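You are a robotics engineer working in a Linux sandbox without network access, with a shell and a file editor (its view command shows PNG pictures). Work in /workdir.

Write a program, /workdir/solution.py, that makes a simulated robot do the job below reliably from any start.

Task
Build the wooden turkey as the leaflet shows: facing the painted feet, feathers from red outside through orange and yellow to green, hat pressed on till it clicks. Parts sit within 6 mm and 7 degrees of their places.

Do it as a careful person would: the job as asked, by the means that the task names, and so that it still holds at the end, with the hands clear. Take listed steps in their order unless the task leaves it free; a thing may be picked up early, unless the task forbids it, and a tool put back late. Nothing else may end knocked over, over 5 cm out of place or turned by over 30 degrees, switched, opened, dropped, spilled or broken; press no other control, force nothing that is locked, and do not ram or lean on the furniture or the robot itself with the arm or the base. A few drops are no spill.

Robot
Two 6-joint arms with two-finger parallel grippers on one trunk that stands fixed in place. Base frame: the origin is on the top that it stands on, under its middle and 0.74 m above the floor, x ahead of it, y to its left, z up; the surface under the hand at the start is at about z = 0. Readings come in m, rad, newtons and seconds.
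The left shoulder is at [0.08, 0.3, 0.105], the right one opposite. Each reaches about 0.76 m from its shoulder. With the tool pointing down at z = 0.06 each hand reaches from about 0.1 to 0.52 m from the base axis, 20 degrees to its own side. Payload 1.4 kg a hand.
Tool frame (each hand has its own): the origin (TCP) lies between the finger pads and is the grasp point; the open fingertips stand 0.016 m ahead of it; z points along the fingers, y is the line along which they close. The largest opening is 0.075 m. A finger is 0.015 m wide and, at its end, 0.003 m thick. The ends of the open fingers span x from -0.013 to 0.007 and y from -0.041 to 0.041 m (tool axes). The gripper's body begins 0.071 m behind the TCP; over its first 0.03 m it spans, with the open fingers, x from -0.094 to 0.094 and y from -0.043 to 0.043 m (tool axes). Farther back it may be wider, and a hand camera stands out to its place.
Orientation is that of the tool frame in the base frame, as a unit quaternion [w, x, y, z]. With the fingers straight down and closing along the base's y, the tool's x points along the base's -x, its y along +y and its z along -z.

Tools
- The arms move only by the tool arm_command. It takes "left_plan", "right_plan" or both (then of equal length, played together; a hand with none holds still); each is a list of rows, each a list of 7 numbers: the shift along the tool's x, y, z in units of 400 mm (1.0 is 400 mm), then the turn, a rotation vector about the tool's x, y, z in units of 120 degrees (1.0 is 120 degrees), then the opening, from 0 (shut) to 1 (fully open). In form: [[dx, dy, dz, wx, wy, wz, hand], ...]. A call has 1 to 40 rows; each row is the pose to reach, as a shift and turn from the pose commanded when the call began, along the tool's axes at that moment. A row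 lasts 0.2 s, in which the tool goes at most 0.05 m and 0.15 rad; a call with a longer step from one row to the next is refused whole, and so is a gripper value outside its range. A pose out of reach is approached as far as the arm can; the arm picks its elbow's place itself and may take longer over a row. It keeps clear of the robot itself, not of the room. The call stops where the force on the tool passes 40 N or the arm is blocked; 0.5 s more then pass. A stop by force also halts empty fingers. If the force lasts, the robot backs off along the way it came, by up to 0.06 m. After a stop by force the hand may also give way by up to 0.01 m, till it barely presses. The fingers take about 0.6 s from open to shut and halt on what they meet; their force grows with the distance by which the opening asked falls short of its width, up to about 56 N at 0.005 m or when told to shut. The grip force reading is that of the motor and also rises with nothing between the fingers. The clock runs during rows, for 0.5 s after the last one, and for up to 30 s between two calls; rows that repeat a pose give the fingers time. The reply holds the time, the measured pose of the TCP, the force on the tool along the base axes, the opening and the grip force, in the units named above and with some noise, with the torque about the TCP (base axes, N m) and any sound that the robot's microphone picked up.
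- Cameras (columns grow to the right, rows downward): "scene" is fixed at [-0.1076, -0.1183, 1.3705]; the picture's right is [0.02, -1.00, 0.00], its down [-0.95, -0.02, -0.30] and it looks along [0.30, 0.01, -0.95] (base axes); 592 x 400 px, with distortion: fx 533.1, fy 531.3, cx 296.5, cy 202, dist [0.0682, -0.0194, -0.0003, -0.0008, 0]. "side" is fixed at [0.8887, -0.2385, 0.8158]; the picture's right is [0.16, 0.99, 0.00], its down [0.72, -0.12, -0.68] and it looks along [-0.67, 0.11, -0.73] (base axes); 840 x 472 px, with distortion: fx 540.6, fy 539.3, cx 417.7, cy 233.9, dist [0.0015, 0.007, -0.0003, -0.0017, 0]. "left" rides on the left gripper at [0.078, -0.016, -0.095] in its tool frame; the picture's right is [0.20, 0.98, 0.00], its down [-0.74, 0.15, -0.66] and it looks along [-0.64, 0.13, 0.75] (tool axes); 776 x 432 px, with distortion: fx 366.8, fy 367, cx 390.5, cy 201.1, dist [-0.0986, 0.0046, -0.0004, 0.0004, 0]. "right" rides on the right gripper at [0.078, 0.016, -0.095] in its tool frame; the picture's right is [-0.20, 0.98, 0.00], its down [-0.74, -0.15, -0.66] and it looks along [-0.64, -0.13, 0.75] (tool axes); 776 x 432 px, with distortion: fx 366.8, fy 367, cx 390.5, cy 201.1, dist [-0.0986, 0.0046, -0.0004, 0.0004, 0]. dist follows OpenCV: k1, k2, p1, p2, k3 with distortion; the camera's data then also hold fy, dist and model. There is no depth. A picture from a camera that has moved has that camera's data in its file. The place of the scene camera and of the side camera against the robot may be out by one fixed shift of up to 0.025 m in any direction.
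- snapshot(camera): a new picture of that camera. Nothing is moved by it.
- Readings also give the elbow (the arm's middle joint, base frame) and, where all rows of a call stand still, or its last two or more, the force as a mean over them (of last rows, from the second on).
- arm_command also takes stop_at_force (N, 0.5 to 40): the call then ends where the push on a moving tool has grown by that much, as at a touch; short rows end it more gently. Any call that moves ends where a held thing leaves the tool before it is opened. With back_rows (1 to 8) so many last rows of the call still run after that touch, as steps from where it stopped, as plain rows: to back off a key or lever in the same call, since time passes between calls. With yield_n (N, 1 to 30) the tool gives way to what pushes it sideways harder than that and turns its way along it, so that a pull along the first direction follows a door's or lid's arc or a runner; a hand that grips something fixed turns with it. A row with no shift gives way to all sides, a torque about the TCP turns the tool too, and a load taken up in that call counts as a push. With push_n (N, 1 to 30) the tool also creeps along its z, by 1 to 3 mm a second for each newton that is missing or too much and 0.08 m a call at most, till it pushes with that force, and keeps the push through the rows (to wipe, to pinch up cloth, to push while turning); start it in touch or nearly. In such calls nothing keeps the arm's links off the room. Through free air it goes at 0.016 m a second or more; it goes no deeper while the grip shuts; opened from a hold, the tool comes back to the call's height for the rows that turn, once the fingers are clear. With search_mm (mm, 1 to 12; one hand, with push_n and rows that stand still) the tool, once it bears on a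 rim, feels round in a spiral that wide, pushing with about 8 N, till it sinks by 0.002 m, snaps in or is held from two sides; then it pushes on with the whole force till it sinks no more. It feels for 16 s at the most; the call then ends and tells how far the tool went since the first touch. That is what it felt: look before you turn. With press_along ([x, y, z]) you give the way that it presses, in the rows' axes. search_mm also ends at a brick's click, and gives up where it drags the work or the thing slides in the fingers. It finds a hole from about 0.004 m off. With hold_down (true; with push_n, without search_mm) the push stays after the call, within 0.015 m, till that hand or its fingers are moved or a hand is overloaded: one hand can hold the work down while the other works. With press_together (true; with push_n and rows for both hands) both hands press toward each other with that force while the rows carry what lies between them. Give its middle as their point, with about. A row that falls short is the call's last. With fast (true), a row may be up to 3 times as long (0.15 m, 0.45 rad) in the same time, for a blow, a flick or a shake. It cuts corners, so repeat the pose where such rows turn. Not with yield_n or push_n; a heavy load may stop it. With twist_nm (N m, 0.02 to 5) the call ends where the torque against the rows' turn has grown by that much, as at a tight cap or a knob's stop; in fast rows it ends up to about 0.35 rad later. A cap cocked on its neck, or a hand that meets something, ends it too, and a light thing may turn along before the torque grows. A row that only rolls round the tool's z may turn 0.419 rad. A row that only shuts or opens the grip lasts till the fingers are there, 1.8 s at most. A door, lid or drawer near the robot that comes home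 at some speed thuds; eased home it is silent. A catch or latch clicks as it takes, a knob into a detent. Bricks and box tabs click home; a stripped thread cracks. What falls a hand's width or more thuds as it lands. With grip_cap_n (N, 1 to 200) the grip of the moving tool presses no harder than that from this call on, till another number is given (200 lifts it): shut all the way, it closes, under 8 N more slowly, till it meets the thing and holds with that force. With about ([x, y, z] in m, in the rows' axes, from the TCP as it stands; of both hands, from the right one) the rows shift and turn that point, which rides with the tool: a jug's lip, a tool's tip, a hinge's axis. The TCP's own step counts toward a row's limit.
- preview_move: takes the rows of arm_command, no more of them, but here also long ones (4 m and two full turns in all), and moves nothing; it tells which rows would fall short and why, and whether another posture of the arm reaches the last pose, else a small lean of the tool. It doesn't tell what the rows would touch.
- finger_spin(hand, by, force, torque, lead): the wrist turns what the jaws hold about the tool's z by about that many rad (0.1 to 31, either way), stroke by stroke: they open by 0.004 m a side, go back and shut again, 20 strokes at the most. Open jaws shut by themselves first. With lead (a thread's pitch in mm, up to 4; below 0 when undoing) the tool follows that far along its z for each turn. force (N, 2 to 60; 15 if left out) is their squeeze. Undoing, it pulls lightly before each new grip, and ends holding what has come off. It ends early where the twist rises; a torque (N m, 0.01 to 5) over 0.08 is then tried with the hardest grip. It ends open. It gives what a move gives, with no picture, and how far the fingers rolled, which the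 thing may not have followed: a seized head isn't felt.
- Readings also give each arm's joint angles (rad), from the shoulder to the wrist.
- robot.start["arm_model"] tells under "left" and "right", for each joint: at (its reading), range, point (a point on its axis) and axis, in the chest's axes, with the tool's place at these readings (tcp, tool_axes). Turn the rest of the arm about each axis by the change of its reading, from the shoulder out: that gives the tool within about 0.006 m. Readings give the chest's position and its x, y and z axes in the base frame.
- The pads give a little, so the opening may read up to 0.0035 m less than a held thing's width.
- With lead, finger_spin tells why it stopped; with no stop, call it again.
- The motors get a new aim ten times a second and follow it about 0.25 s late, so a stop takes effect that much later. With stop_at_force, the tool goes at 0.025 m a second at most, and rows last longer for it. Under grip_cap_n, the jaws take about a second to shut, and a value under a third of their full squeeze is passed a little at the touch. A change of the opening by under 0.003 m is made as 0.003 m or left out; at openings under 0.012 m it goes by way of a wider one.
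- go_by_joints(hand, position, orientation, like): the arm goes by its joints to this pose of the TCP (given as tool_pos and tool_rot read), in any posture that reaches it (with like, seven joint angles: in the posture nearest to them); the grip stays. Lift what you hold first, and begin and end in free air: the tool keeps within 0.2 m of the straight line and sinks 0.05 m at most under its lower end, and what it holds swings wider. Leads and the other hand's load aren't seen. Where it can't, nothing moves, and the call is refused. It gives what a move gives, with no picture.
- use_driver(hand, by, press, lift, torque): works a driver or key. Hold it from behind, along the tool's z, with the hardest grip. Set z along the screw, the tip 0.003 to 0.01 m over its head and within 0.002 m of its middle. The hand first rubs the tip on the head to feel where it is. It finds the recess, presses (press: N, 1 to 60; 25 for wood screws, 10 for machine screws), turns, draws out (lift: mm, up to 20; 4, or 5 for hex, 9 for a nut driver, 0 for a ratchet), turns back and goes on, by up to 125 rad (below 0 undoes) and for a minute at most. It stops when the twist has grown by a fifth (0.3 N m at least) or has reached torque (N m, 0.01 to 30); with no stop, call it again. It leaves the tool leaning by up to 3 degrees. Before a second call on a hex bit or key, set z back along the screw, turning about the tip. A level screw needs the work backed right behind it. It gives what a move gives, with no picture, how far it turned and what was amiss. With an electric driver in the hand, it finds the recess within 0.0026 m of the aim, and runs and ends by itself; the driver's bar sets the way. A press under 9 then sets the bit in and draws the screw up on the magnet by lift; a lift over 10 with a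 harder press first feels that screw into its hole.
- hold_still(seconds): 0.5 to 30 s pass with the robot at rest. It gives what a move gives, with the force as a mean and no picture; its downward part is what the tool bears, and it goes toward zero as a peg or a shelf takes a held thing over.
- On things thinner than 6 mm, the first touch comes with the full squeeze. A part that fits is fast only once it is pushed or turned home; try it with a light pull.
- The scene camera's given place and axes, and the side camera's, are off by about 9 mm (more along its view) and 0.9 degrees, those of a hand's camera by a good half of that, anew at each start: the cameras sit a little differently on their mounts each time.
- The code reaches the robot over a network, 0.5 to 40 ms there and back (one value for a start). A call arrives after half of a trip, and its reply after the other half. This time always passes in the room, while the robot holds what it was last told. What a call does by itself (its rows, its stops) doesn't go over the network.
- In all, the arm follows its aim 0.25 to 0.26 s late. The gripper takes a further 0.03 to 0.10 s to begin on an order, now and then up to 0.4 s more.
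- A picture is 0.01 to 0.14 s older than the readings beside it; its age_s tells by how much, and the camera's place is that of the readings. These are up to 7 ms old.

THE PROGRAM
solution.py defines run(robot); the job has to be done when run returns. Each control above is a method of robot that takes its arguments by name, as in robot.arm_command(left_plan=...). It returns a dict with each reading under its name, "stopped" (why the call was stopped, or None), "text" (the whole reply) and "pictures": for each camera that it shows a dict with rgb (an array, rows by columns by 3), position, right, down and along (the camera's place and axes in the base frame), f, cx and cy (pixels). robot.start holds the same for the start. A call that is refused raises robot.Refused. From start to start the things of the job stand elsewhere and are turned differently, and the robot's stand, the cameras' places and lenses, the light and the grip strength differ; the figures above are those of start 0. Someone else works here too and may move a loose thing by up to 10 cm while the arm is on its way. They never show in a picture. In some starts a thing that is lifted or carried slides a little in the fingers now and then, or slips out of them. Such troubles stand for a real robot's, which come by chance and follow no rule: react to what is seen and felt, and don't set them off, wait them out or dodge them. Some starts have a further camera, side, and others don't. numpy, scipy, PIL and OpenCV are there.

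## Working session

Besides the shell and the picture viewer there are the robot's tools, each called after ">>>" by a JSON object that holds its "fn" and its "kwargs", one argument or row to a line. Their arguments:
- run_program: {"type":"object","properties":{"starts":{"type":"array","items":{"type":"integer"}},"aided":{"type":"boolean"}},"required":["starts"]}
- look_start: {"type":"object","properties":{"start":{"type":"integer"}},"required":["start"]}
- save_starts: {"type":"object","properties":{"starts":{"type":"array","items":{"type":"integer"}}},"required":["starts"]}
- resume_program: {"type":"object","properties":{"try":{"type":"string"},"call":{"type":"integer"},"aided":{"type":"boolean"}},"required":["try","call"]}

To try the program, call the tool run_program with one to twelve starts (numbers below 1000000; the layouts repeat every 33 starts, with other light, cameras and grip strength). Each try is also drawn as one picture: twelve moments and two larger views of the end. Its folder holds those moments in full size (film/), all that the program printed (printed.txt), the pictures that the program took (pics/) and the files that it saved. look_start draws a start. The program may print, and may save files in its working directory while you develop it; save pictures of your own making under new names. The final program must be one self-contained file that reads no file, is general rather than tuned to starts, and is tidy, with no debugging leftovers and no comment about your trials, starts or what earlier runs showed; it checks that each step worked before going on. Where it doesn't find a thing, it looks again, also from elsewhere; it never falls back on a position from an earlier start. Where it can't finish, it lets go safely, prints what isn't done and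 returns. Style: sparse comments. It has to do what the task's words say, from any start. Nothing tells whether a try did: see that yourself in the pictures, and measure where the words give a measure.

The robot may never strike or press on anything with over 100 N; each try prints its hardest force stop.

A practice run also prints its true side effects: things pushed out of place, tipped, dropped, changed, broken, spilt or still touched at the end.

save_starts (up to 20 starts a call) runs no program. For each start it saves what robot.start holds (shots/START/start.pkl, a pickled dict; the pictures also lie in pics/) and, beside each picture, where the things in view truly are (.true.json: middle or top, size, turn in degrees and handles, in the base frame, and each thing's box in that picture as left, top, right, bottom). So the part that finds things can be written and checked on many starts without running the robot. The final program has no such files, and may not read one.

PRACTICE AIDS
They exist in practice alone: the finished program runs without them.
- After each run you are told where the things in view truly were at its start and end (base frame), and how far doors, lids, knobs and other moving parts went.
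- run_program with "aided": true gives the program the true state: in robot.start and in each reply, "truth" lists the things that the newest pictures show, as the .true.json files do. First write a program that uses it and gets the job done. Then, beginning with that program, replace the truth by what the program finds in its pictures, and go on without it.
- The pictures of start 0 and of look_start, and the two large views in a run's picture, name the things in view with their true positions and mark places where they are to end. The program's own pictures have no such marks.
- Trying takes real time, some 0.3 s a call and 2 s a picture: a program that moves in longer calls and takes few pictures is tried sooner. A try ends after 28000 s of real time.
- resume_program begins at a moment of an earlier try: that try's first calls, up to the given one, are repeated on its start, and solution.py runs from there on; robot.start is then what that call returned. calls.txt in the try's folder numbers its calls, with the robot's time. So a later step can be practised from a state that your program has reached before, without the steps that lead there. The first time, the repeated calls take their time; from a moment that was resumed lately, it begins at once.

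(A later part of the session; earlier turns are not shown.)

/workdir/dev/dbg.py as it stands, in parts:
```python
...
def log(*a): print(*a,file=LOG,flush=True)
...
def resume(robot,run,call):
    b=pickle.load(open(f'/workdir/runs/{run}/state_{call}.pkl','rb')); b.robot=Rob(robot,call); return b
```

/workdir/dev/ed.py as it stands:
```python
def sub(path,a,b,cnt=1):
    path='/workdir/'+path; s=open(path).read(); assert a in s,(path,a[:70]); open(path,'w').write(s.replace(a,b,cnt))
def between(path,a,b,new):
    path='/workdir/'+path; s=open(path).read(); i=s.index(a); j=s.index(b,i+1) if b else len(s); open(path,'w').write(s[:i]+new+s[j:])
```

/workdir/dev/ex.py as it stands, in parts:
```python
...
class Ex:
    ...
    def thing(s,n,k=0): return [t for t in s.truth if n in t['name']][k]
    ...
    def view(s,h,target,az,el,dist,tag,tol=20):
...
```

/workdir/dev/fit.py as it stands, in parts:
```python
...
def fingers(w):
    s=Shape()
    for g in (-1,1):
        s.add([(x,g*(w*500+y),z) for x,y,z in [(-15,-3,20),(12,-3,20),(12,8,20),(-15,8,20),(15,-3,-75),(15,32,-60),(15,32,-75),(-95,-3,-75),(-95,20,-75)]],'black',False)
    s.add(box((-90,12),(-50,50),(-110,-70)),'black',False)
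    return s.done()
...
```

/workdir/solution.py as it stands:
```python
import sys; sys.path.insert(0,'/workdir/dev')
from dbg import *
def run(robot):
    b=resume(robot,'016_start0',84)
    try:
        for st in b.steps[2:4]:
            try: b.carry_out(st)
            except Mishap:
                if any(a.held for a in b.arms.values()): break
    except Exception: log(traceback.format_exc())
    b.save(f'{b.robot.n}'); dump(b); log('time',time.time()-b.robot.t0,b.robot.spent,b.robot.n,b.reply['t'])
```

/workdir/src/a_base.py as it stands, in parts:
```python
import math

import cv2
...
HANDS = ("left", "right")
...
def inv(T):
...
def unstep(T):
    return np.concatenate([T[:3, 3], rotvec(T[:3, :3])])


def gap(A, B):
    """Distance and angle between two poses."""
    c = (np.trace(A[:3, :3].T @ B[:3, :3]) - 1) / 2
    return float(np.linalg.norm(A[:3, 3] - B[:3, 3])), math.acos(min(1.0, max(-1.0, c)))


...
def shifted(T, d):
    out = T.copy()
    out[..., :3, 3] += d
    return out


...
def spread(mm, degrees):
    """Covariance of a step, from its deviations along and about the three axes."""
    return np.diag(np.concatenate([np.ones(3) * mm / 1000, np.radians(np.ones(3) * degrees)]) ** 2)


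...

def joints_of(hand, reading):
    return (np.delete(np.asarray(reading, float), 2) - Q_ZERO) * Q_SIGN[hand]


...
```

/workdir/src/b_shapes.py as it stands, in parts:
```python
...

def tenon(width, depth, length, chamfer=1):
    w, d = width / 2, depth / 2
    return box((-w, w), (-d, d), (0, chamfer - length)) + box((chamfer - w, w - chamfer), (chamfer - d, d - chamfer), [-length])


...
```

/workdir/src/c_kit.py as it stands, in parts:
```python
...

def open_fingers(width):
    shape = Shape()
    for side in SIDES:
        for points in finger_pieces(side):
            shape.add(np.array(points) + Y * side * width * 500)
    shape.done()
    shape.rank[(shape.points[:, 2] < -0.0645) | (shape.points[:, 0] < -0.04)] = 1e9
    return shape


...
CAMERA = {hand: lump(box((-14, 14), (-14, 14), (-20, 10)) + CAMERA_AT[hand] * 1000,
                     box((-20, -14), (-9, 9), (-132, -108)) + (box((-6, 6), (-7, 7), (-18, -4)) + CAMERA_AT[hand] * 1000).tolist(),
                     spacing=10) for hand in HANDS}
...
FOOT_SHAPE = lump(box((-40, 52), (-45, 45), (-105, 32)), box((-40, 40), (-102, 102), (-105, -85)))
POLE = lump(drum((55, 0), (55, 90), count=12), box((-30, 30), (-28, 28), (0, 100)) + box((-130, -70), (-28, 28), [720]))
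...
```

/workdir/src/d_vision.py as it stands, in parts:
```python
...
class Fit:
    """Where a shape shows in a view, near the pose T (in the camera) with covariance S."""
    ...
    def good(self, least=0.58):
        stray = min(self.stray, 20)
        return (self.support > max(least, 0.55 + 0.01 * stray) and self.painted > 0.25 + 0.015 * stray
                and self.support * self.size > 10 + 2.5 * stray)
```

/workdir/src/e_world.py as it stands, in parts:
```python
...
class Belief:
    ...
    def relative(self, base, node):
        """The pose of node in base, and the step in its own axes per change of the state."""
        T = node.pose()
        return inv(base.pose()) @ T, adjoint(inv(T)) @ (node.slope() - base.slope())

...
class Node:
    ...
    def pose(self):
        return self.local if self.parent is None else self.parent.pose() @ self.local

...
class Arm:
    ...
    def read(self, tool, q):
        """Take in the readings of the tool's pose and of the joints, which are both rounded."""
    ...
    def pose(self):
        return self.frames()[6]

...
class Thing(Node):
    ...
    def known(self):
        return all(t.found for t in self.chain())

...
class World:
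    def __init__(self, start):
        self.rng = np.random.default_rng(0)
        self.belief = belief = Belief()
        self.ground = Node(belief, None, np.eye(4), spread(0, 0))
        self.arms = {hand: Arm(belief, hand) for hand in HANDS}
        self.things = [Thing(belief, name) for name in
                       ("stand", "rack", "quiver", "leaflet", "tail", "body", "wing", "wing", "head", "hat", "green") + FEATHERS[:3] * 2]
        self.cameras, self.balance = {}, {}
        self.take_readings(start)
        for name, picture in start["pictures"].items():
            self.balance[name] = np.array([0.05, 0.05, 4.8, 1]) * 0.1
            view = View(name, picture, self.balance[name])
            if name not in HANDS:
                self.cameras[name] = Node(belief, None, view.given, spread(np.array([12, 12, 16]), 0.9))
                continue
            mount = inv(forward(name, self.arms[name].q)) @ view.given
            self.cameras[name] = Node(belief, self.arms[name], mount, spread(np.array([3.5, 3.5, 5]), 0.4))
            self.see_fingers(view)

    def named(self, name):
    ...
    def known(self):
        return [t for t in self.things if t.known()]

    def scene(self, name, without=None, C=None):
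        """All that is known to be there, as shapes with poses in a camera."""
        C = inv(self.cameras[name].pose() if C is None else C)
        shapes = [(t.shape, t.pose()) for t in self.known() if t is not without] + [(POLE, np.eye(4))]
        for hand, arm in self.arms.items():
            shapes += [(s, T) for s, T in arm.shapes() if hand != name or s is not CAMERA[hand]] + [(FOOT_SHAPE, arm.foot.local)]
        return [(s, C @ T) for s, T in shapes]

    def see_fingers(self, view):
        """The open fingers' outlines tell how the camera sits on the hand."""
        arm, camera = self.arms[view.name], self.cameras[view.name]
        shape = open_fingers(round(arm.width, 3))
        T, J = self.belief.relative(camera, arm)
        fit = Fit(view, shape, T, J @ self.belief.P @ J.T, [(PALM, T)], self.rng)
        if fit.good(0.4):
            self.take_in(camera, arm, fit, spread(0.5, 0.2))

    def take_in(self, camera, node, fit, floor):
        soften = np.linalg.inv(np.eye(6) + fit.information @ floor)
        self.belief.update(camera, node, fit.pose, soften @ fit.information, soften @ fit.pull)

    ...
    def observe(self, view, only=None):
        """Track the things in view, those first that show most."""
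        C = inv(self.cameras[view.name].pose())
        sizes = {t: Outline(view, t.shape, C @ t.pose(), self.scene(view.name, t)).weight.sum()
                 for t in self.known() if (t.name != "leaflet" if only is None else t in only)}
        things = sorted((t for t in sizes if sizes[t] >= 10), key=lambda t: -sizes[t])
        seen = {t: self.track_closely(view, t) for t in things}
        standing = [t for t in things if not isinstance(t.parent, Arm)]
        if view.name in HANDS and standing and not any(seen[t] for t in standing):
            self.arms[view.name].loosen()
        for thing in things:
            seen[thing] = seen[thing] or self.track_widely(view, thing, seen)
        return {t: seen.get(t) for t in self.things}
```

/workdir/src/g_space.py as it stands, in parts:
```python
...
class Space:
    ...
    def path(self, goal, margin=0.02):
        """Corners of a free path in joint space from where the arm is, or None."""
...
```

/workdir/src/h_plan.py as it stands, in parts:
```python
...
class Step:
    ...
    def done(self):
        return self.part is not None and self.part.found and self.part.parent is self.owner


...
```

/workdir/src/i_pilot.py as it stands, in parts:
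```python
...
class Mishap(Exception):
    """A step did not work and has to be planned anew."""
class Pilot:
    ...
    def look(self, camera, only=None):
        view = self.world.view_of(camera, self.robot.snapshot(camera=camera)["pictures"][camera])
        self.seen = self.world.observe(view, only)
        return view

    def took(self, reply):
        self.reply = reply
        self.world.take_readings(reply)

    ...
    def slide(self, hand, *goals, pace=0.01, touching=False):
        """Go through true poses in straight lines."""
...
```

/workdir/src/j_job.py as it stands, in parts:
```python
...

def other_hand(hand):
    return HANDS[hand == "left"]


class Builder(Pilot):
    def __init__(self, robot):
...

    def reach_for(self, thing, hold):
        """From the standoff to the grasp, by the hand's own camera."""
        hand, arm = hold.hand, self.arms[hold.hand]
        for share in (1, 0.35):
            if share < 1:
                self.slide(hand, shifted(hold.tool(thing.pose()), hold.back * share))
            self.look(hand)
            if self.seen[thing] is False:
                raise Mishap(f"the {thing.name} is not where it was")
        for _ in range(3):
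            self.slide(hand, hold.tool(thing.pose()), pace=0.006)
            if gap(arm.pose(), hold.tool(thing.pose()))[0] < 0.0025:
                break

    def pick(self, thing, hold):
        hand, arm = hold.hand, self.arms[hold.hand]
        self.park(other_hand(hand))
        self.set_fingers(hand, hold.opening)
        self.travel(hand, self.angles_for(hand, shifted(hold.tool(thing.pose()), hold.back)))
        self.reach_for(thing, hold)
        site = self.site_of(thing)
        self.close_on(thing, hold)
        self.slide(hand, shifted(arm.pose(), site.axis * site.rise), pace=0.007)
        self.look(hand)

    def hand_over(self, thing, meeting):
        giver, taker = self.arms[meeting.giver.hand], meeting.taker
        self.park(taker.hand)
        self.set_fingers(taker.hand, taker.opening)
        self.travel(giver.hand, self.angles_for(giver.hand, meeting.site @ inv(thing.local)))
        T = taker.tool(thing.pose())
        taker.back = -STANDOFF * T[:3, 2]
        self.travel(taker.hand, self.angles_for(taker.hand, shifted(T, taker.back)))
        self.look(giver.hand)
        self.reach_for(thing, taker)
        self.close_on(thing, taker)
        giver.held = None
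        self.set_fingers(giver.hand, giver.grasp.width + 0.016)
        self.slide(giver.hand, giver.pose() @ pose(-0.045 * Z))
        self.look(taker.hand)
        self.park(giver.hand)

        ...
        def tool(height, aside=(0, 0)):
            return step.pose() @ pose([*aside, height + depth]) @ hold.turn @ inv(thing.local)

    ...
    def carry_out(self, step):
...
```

View /tmp/m.jpg

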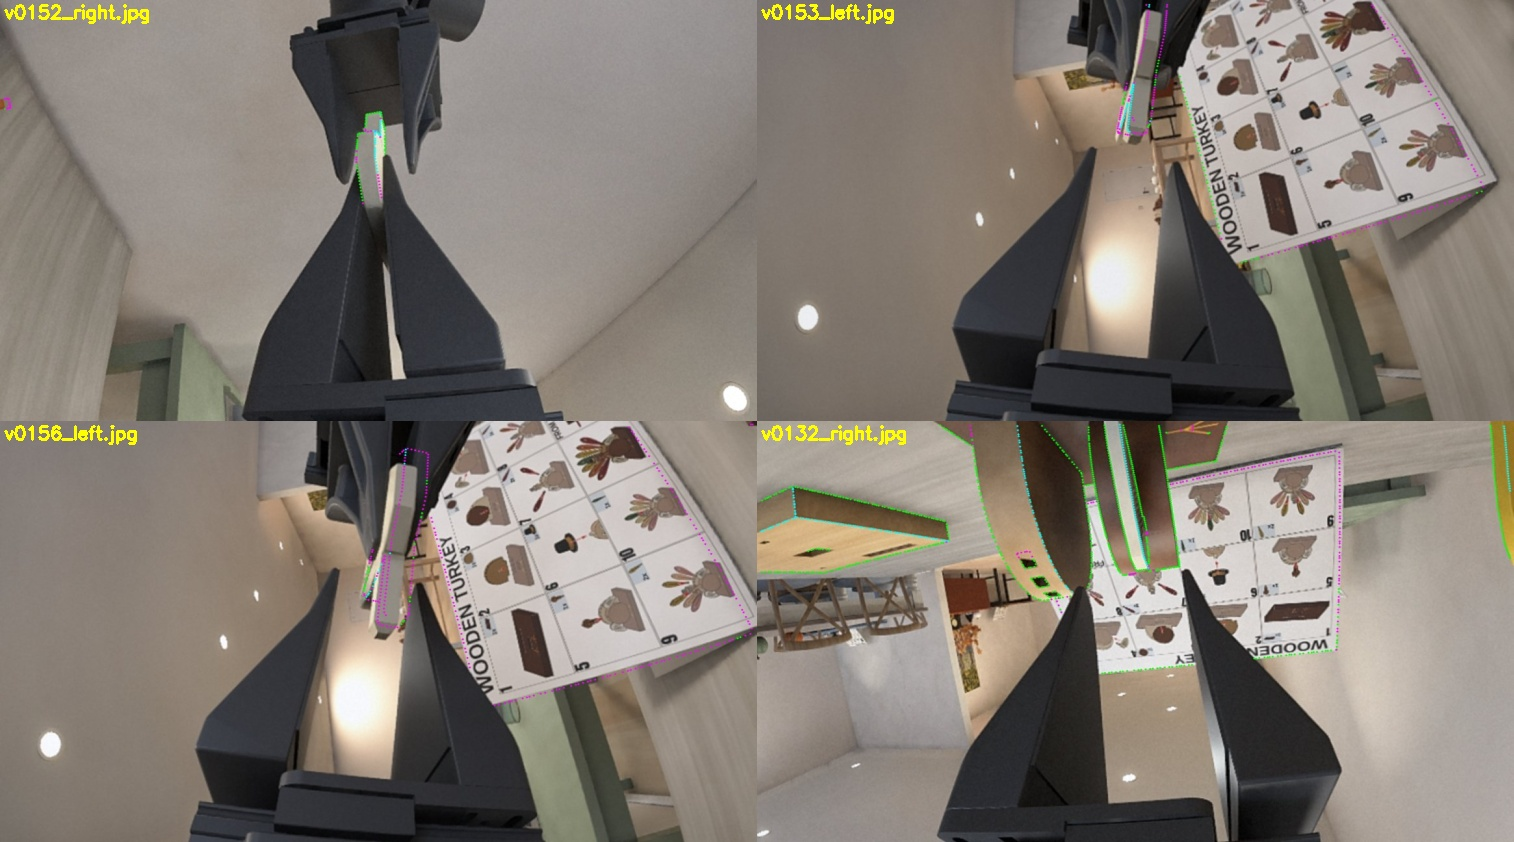

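```bash
cd /workdir && python3 - <<'EOF'
import sys; sys.path.insert(0,'dev')
from ed import *
sub('src/c_kit.py','def open_fingers(width):','@functools.cache\ndef both_fingers(width):')
sub('src/a_base.py','import math\n','import functools\nimport math\n')
between('src/e_world.py','    def scene(self','    def take_in','''    def scene(self, name, without=None, C=None):
        """All that is known to be there, as shapes with poses in a camera; without a thing, or an arm's fingers."""
        C = inv(self.cameras[name].pose() if C is None else C)
        shapes = [(t.shape, t.pose()) for t in self.known() if t is not without] + [(POLE, np.eye(4))]
        for hand, arm in self.arms.items():
            shapes += [(s, T) for s, T in arm.shapes()[6 * (arm is without):] if hand != name or s is not CAMERA[hand]]
            shapes.append((FOOT_SHAPE, arm.foot.local))
        return [(s, C @ T) for s, T in shapes]

    def see_fingers(self, view, arm):
        """A hand's own fingers tell how its camera sits, the other hand's how the two arms stand to each other."""
        camera = self.cameras[view.name]
        T, J = self.belief.relative(camera, arm)
        fit = Fit(view, both_fingers(round(arm.width, 3)), T, J @ self.belief.P @ J.T, self.scene(view.name, arm), self.rng)
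        if fit.good(0.5) and fit.surprise < 30:
            self.take_in(camera, arm, fit, spread(0.5, 0.2))
        return fit

''')
sub('src/e_world.py','self.see_fingers(view)\n','self.see_fingers(view, self.arms[name])\n')
sub('src/e_world.py','''        C = inv(self.cameras[view.name].pose())
        sizes =''','''        if view.name in HANDS and gap(*(arm.pose() for arm in self.arms.values()))[0] < 0.25:
            self.see_fingers(view, self.arms[other_hand(view.name)])
        C = inv(self.cameras[view.name].pose())
        sizes =''')
sub('src/j_job.py','''def other_hand(hand):
    return HANDS[hand == "left"]


''','')
sub('src/a_base.py','''def joints_of''','''def other_hand(hand):
    return HANDS[hand == "left"]


def joints_of''')
s=open('dev/dbg.py').read()
s+='''_sf=World.see_fingers
def see_fingers(s,view,arm):
    before=inv(s.cameras[view.name].pose())@arm.pose(); f=_sf(s,view,arm)
    if f.size: log(f'    fingers {arm.hand} in {view.name} ({f.support*100:.0f}/{f.painted*100:.0f},{f.size:.0f},s{f.stray:.0f},x{f.surprise:.0f}) moved',unstep(inv(before)@inv(s.cameras[view.name].pose())@arm.pose())*1000)
    return f
World.see_fingers=see_fingers
'''
open('dev/dbg.py','w').write(s)
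EOF
cat > dev/r2.py <<'EOF'
"""replay a recorded run's calls from a saved state with the present code: r2.py run state_call upto [state_run]"""
import os,sys; os.makedirs('/tmp/rp',exist_ok=True); run=sys.argv[1]; call=int(sys.argv[2]); upto=int(sys.argv[3]); os.chdir('/tmp/rp'); os.system('rm -f /tmp/rp/*')
sys.path.insert(0,'/workdir/dev')
from dbg import *
R=pickle.load(open(f'/workdir/runs/{run}/rec.pkl','rb'))
class Done(Exception): pass
class Fake:
    """answers with the recorded replies, whatever is asked"""
    start=R['start']; Refused=KeyError
    def __init__(s): s.rec=[r for r in R['rec'] if call<r[0]<=upto]
    def __getattr__(s,name):
        def f(**kw):
            if name=='preview_move': return {'text':'every row is in reach'}
            if not s.rec: raise Done
            n,nm,k,out=s.rec.pop(0)
            if nm!=name: print('diverged at',n,nm,name); raise Done
            return out
        return f
b=resume(Fake(),sys.argv[4] if len(sys.argv)>4 else run,call)
try:
    for st in b.steps:
        if not st.done(): b.carry_out(st)
except (Done,Mishap): pass
print(open('log.txt').read())
EOF
python3 dev/r2.py 024_start0 132 156
```

```text
=== step 3 wing call 132 t=150.6 real 0
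 > pick call 132 wing right at [ 4.  0. 21.] z[  0.   0. -10.] w6 open36 cost0.2
  look 135 right  [3 seen]
  look 138 right  [3 seen]
  look 145 right wing+(91/77,73,s1,x1) [3 seen]
 > hand_over call 145 wing to left at [48.  0. 14.] z[5. 0. 9.] w6 open30 cost2.3 site [336.5  96.4 350.4]
    fingers left in right (71/71,77,s4,x14) moved [ 0.2  2.3  4.5  4.  12.7 -0.1]
  look 152 right wing+(85/85,75,s1,x1) [1 seen]
    fingers right in left (46/46,19,s4,x3) moved [ 0.  0.  0. -0. -0.  0.]
  look 153 left wing+(65/57,120,s5,x5)(65/57,120,s5,x5)(51/46,88,s5,x7) [1 seen]
    fingers right in left (53/46,56,s3,x14) moved [ 0.  0.  0. -0. -0.  0.]
  look 156 left wing+(61/54,119,s3,x4)(61/54,119,s3,x4)(61/54,115,s5,x1) [1 seen]
```

```bash
cd /workdir && python3 -c "
import cv2
a=cv2.imread('/tmp/rp/v0156_left.jpg')[0:380,480:760]; b=cv2.imread('/tmp/rp/v0153_left.jpg')[0:380,480:760]
cv2.imwrite('/tmp/m.jpg',cv2.resize(cv2.hconcat([b,a]),None,fx=2.2,fy=2.2,interpolation=cv2.INTER_CUBIC))
"
```

```text
(no output)
```

View /tmp/m.jpg

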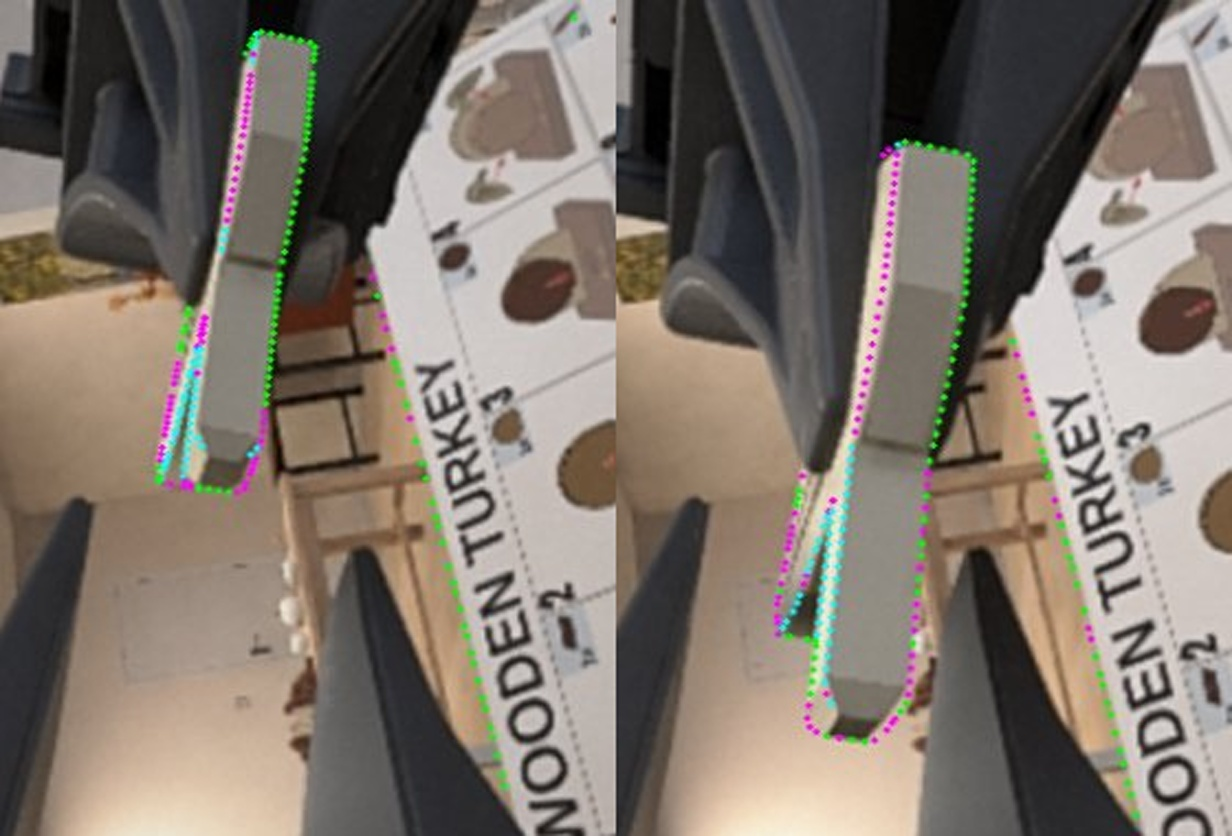

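```bash
cd /workdir && python3 - <<'EOF'
import sys; sys.path.insert(0,'dev')
from ed import *
sub('src/b_shapes.py','chamfer=1):','chamfer=1.5):')
between('src/j_job.py','    def reach_for','        for _ in range(3):','''    def reach_for(self, thing, hold):
        """From the standoff to the grasp, by the cameras of the hands at the part."""
        hand, arm = hold.hand, self.arms[hold.hand]
        eyes = [other_hand(hand), hand] if isinstance(thing.parent, Arm) else [hand]
        for share in (1, 0.35):
            if share < 1:
                self.slide(hand, shifted(hold.tool(thing.pose()), hold.back * share))
            if self.sees(thing, eyes) is False:
                raise Mishap(f"the {thing.name} is not where it was")
''')
sub('src/j_job.py','''        self.look(giver.hand)
        self.reach_for''','''        self.reach_for''')
sub('src/i_pilot.py','''    def took(self''','''    def sees(self, thing, cameras):
        """True where one of the cameras sees the thing, False where it is missed, None where they cannot tell."""
        results = []
        for camera in cameras:
            self.look(camera)
            results.append(self.seen[thing])
        return any(results) or (False if False in results else None)

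    def took(self''')
EOF
sed -i "s/resume(robot,'016_start0',84)/resume(robot,'024_start0',132)/; s/b.steps\[2:4\]/b.steps[3:6]/" solution.py
cat >> dev/dbg.py <<'EOF'
_resume=resume
def resume(robot,run,call):
    b=_resume(robot,run,call)
    for t in b.world.things: t.kind=KINDS[t.name]; t.shape=t.kind.shape
    return b
EOF
```

```text
(no output)
```

>>> {"fn": "resume_program", "kwargs": {
  "try": "024_start0",
  "call": 132
}}

```text
start 0: the program ran to its end; ended at 166 s after 16 calls; force stops 0; side effects: tk wing1 is still touched; picture: runs/025_start0/film.png
truly, at the start (base frame, m): turkey stand middle [0.328, -0.109, 0.013], turned 173.0 degrees; tail block middle [0.464, -0.456, 0.069], turned -95.0 degrees; turkey body middle [0.202, -0.429, 0.053], turned 127.0 degrees; turkey wing middle [0.316, -0.429, 0.032], turned 85.0 degrees; turkey wing middle [0.306, -0.537, 0.032], turned -95.0 degrees; turkey head middle [0.15, -0.488, 0.009], turned 29.0 degrees; red feather middle [0.235, 0.199, 0.076], turned -117.0 degrees; orange feather middle [0.351, 0.231, 0.076], turned -117.0 degrees; yellow feather middle [0.279, 0.086, 0.076], turned -117.0 degrees; green feather middle [0.253, 0.244, 0.076], turned -117.0 degrees; yellow feather middle [0.327, 0.183, 0.076], turned -117.0 degrees; orange feather middle [0.21, 0.151, 0.076], turned -117.0 degrees; red feather middle [0.303, 0.134, 0.076], turned -117.0 degrees; turkey hat middle [0.17, -0.149, 0.015], turned 123.0 degrees; feather holder middle [0.272, 0.18, 0.011], turned -117.0 degrees; parts holder middle [0.386, -0.49, 0.013], turned -95.0 degrees
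truly, at the end (base frame, m): turkey stand middle [0.328, -0.109, 0.013], turned 173.0 degrees; tail block middle [0.323, -0.153, 0.069], turned -8.0 degrees; turkey body middle [0.33, -0.094, 0.065], turned 173.0 degrees; turkey wing middle [0.27, -0.087, 0.079], turned 173.0 degrees; turkey wing middle [0.306, -0.537, 0.064], turned -95.0 degrees; turkey head middle [0.15, -0.488, 0.009], turned 29.0 degrees; red feather middle [0.235, 0.199, 0.076], turned -117.0 degrees; orange feather middle [0.351, 0.231, 0.076], turned -117.0 degrees; yellow feather middle [0.279, 0.086, 0.076], turned -117.0 degrees; green feather middle [0.253, 0.244, 0.076], turned -117.0 degrees; yellow feather middle [0.327, 0.183, 0.076], turned -117.0 degrees; orange feather middle [0.21, 0.151, 0.076], turned -117.0 degrees; red feather middle [0.303, 0.134, 0.076], turned -117.0 degrees; turkey hat middle [0.17, -0.149, 0.015], turned 123.0 degrees; parts holder middle [0.386, -0.49, 0.013], turned -95.0 degrees; feather holder middle [0.272, 0.18, 0.011], turned -117.0 degrees
```

```bash
cd /workdir && W=190 dev/L
```

```text
025_start0
=== step 3 wing call 132 t=150.6 real 0
 > pick call 132 wing right at [ 4.  0. 21.] z[  0.   0. -10.] w6 open36 cost0.2
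  look 135 right  [3 seen]
  look 138 right  [3 seen]
  look 145 right wing+(95/80,64,s1,x1) [3 seen]
 > hand_over call 145 wing to left at [48.  0. 14.] z[-7.  0.  7.] w6 open30 cost2.5 site [377.5  47.6 242.3]
  PREVIEW right hand would fall short: row 28 (row 28: joint 4 at its end (1 is at the shoulder); short by 0.02 m and 3.77 rad; another posture of the arm reaches the last pose)
!!! MISHAP call 148 the right arm cannot follow the way planned
time 15.266131162643433 13.993175745010376 148 165.7
```

```bash
cd /workdir; ls; wc -l src/*.py dev/*.py; ls runs | tail -5; cat solution.py
```

```text
dev
pics
runs
shots
solution.py
src
start0
   196 src/a_base.py
   167 src/b_shapes.py
   192 src/c_kit.py
   285 src/d_vision.py
   299 src/e_world.py
   134 src/f_find.py
   137 src/g_space.py
   219 src/h_plan.py
   179 src/i_pilot.py
   224 src/j_job.py
    85 dev/ba.py
    23 dev/col.py
    19 dev/col2.py
    93 dev/dbg.py
    39 dev/dv.py
     4 dev/ed.py
    98 dev/ex.py
    11 dev/f1.py
    57 dev/fit.py
    15 dev/g1.py
    61 dev/g2.py
    15 dev/k0.py
    35 dev/k1.py
    31 dev/k2.py
    17 dev/k3.py
    14 dev/k4.py
    23 dev/k5.py
     9 dev/k6.py
    11 dev/mont.py
    21 dev/old_kit.py
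    30 dev/p1.py
    26 dev/p2.py
     4 dev/p3.py
    64 dev/pkit.py
    12 dev/q1.py
    18 dev/r1.py
    24 dev/r2.py
    14 dev/s1.py
    13 dev/t1.py
    11 dev/t2.py
    27 dev/t3.py
    11 dev/t4.py
    18 dev/t5.py
    16 dev/t6.py
    15 dev/tr.py
    15 dev/tr_.py
  3031 total
021_start0
022_start0
023_start0
024_start0
025_start0
import sys; sys.path.insert(0,'/workdir/dev')
from dbg import *
def run(robot):
    b=resume(robot,'024_start0',132)
    try:
        for st in b.steps[3:6]:
            try: b.carry_out(st)
            except Mishap:
                if any(a.held for a in b.arms.values()): break
    except Exception: log(traceback.format_exc())
    b.save(f'{b.robot.n}'); dump(b); log('time',time.time()-b.robot.t0,b.robot.spent,b.robot.n,b.reply['t'])
```

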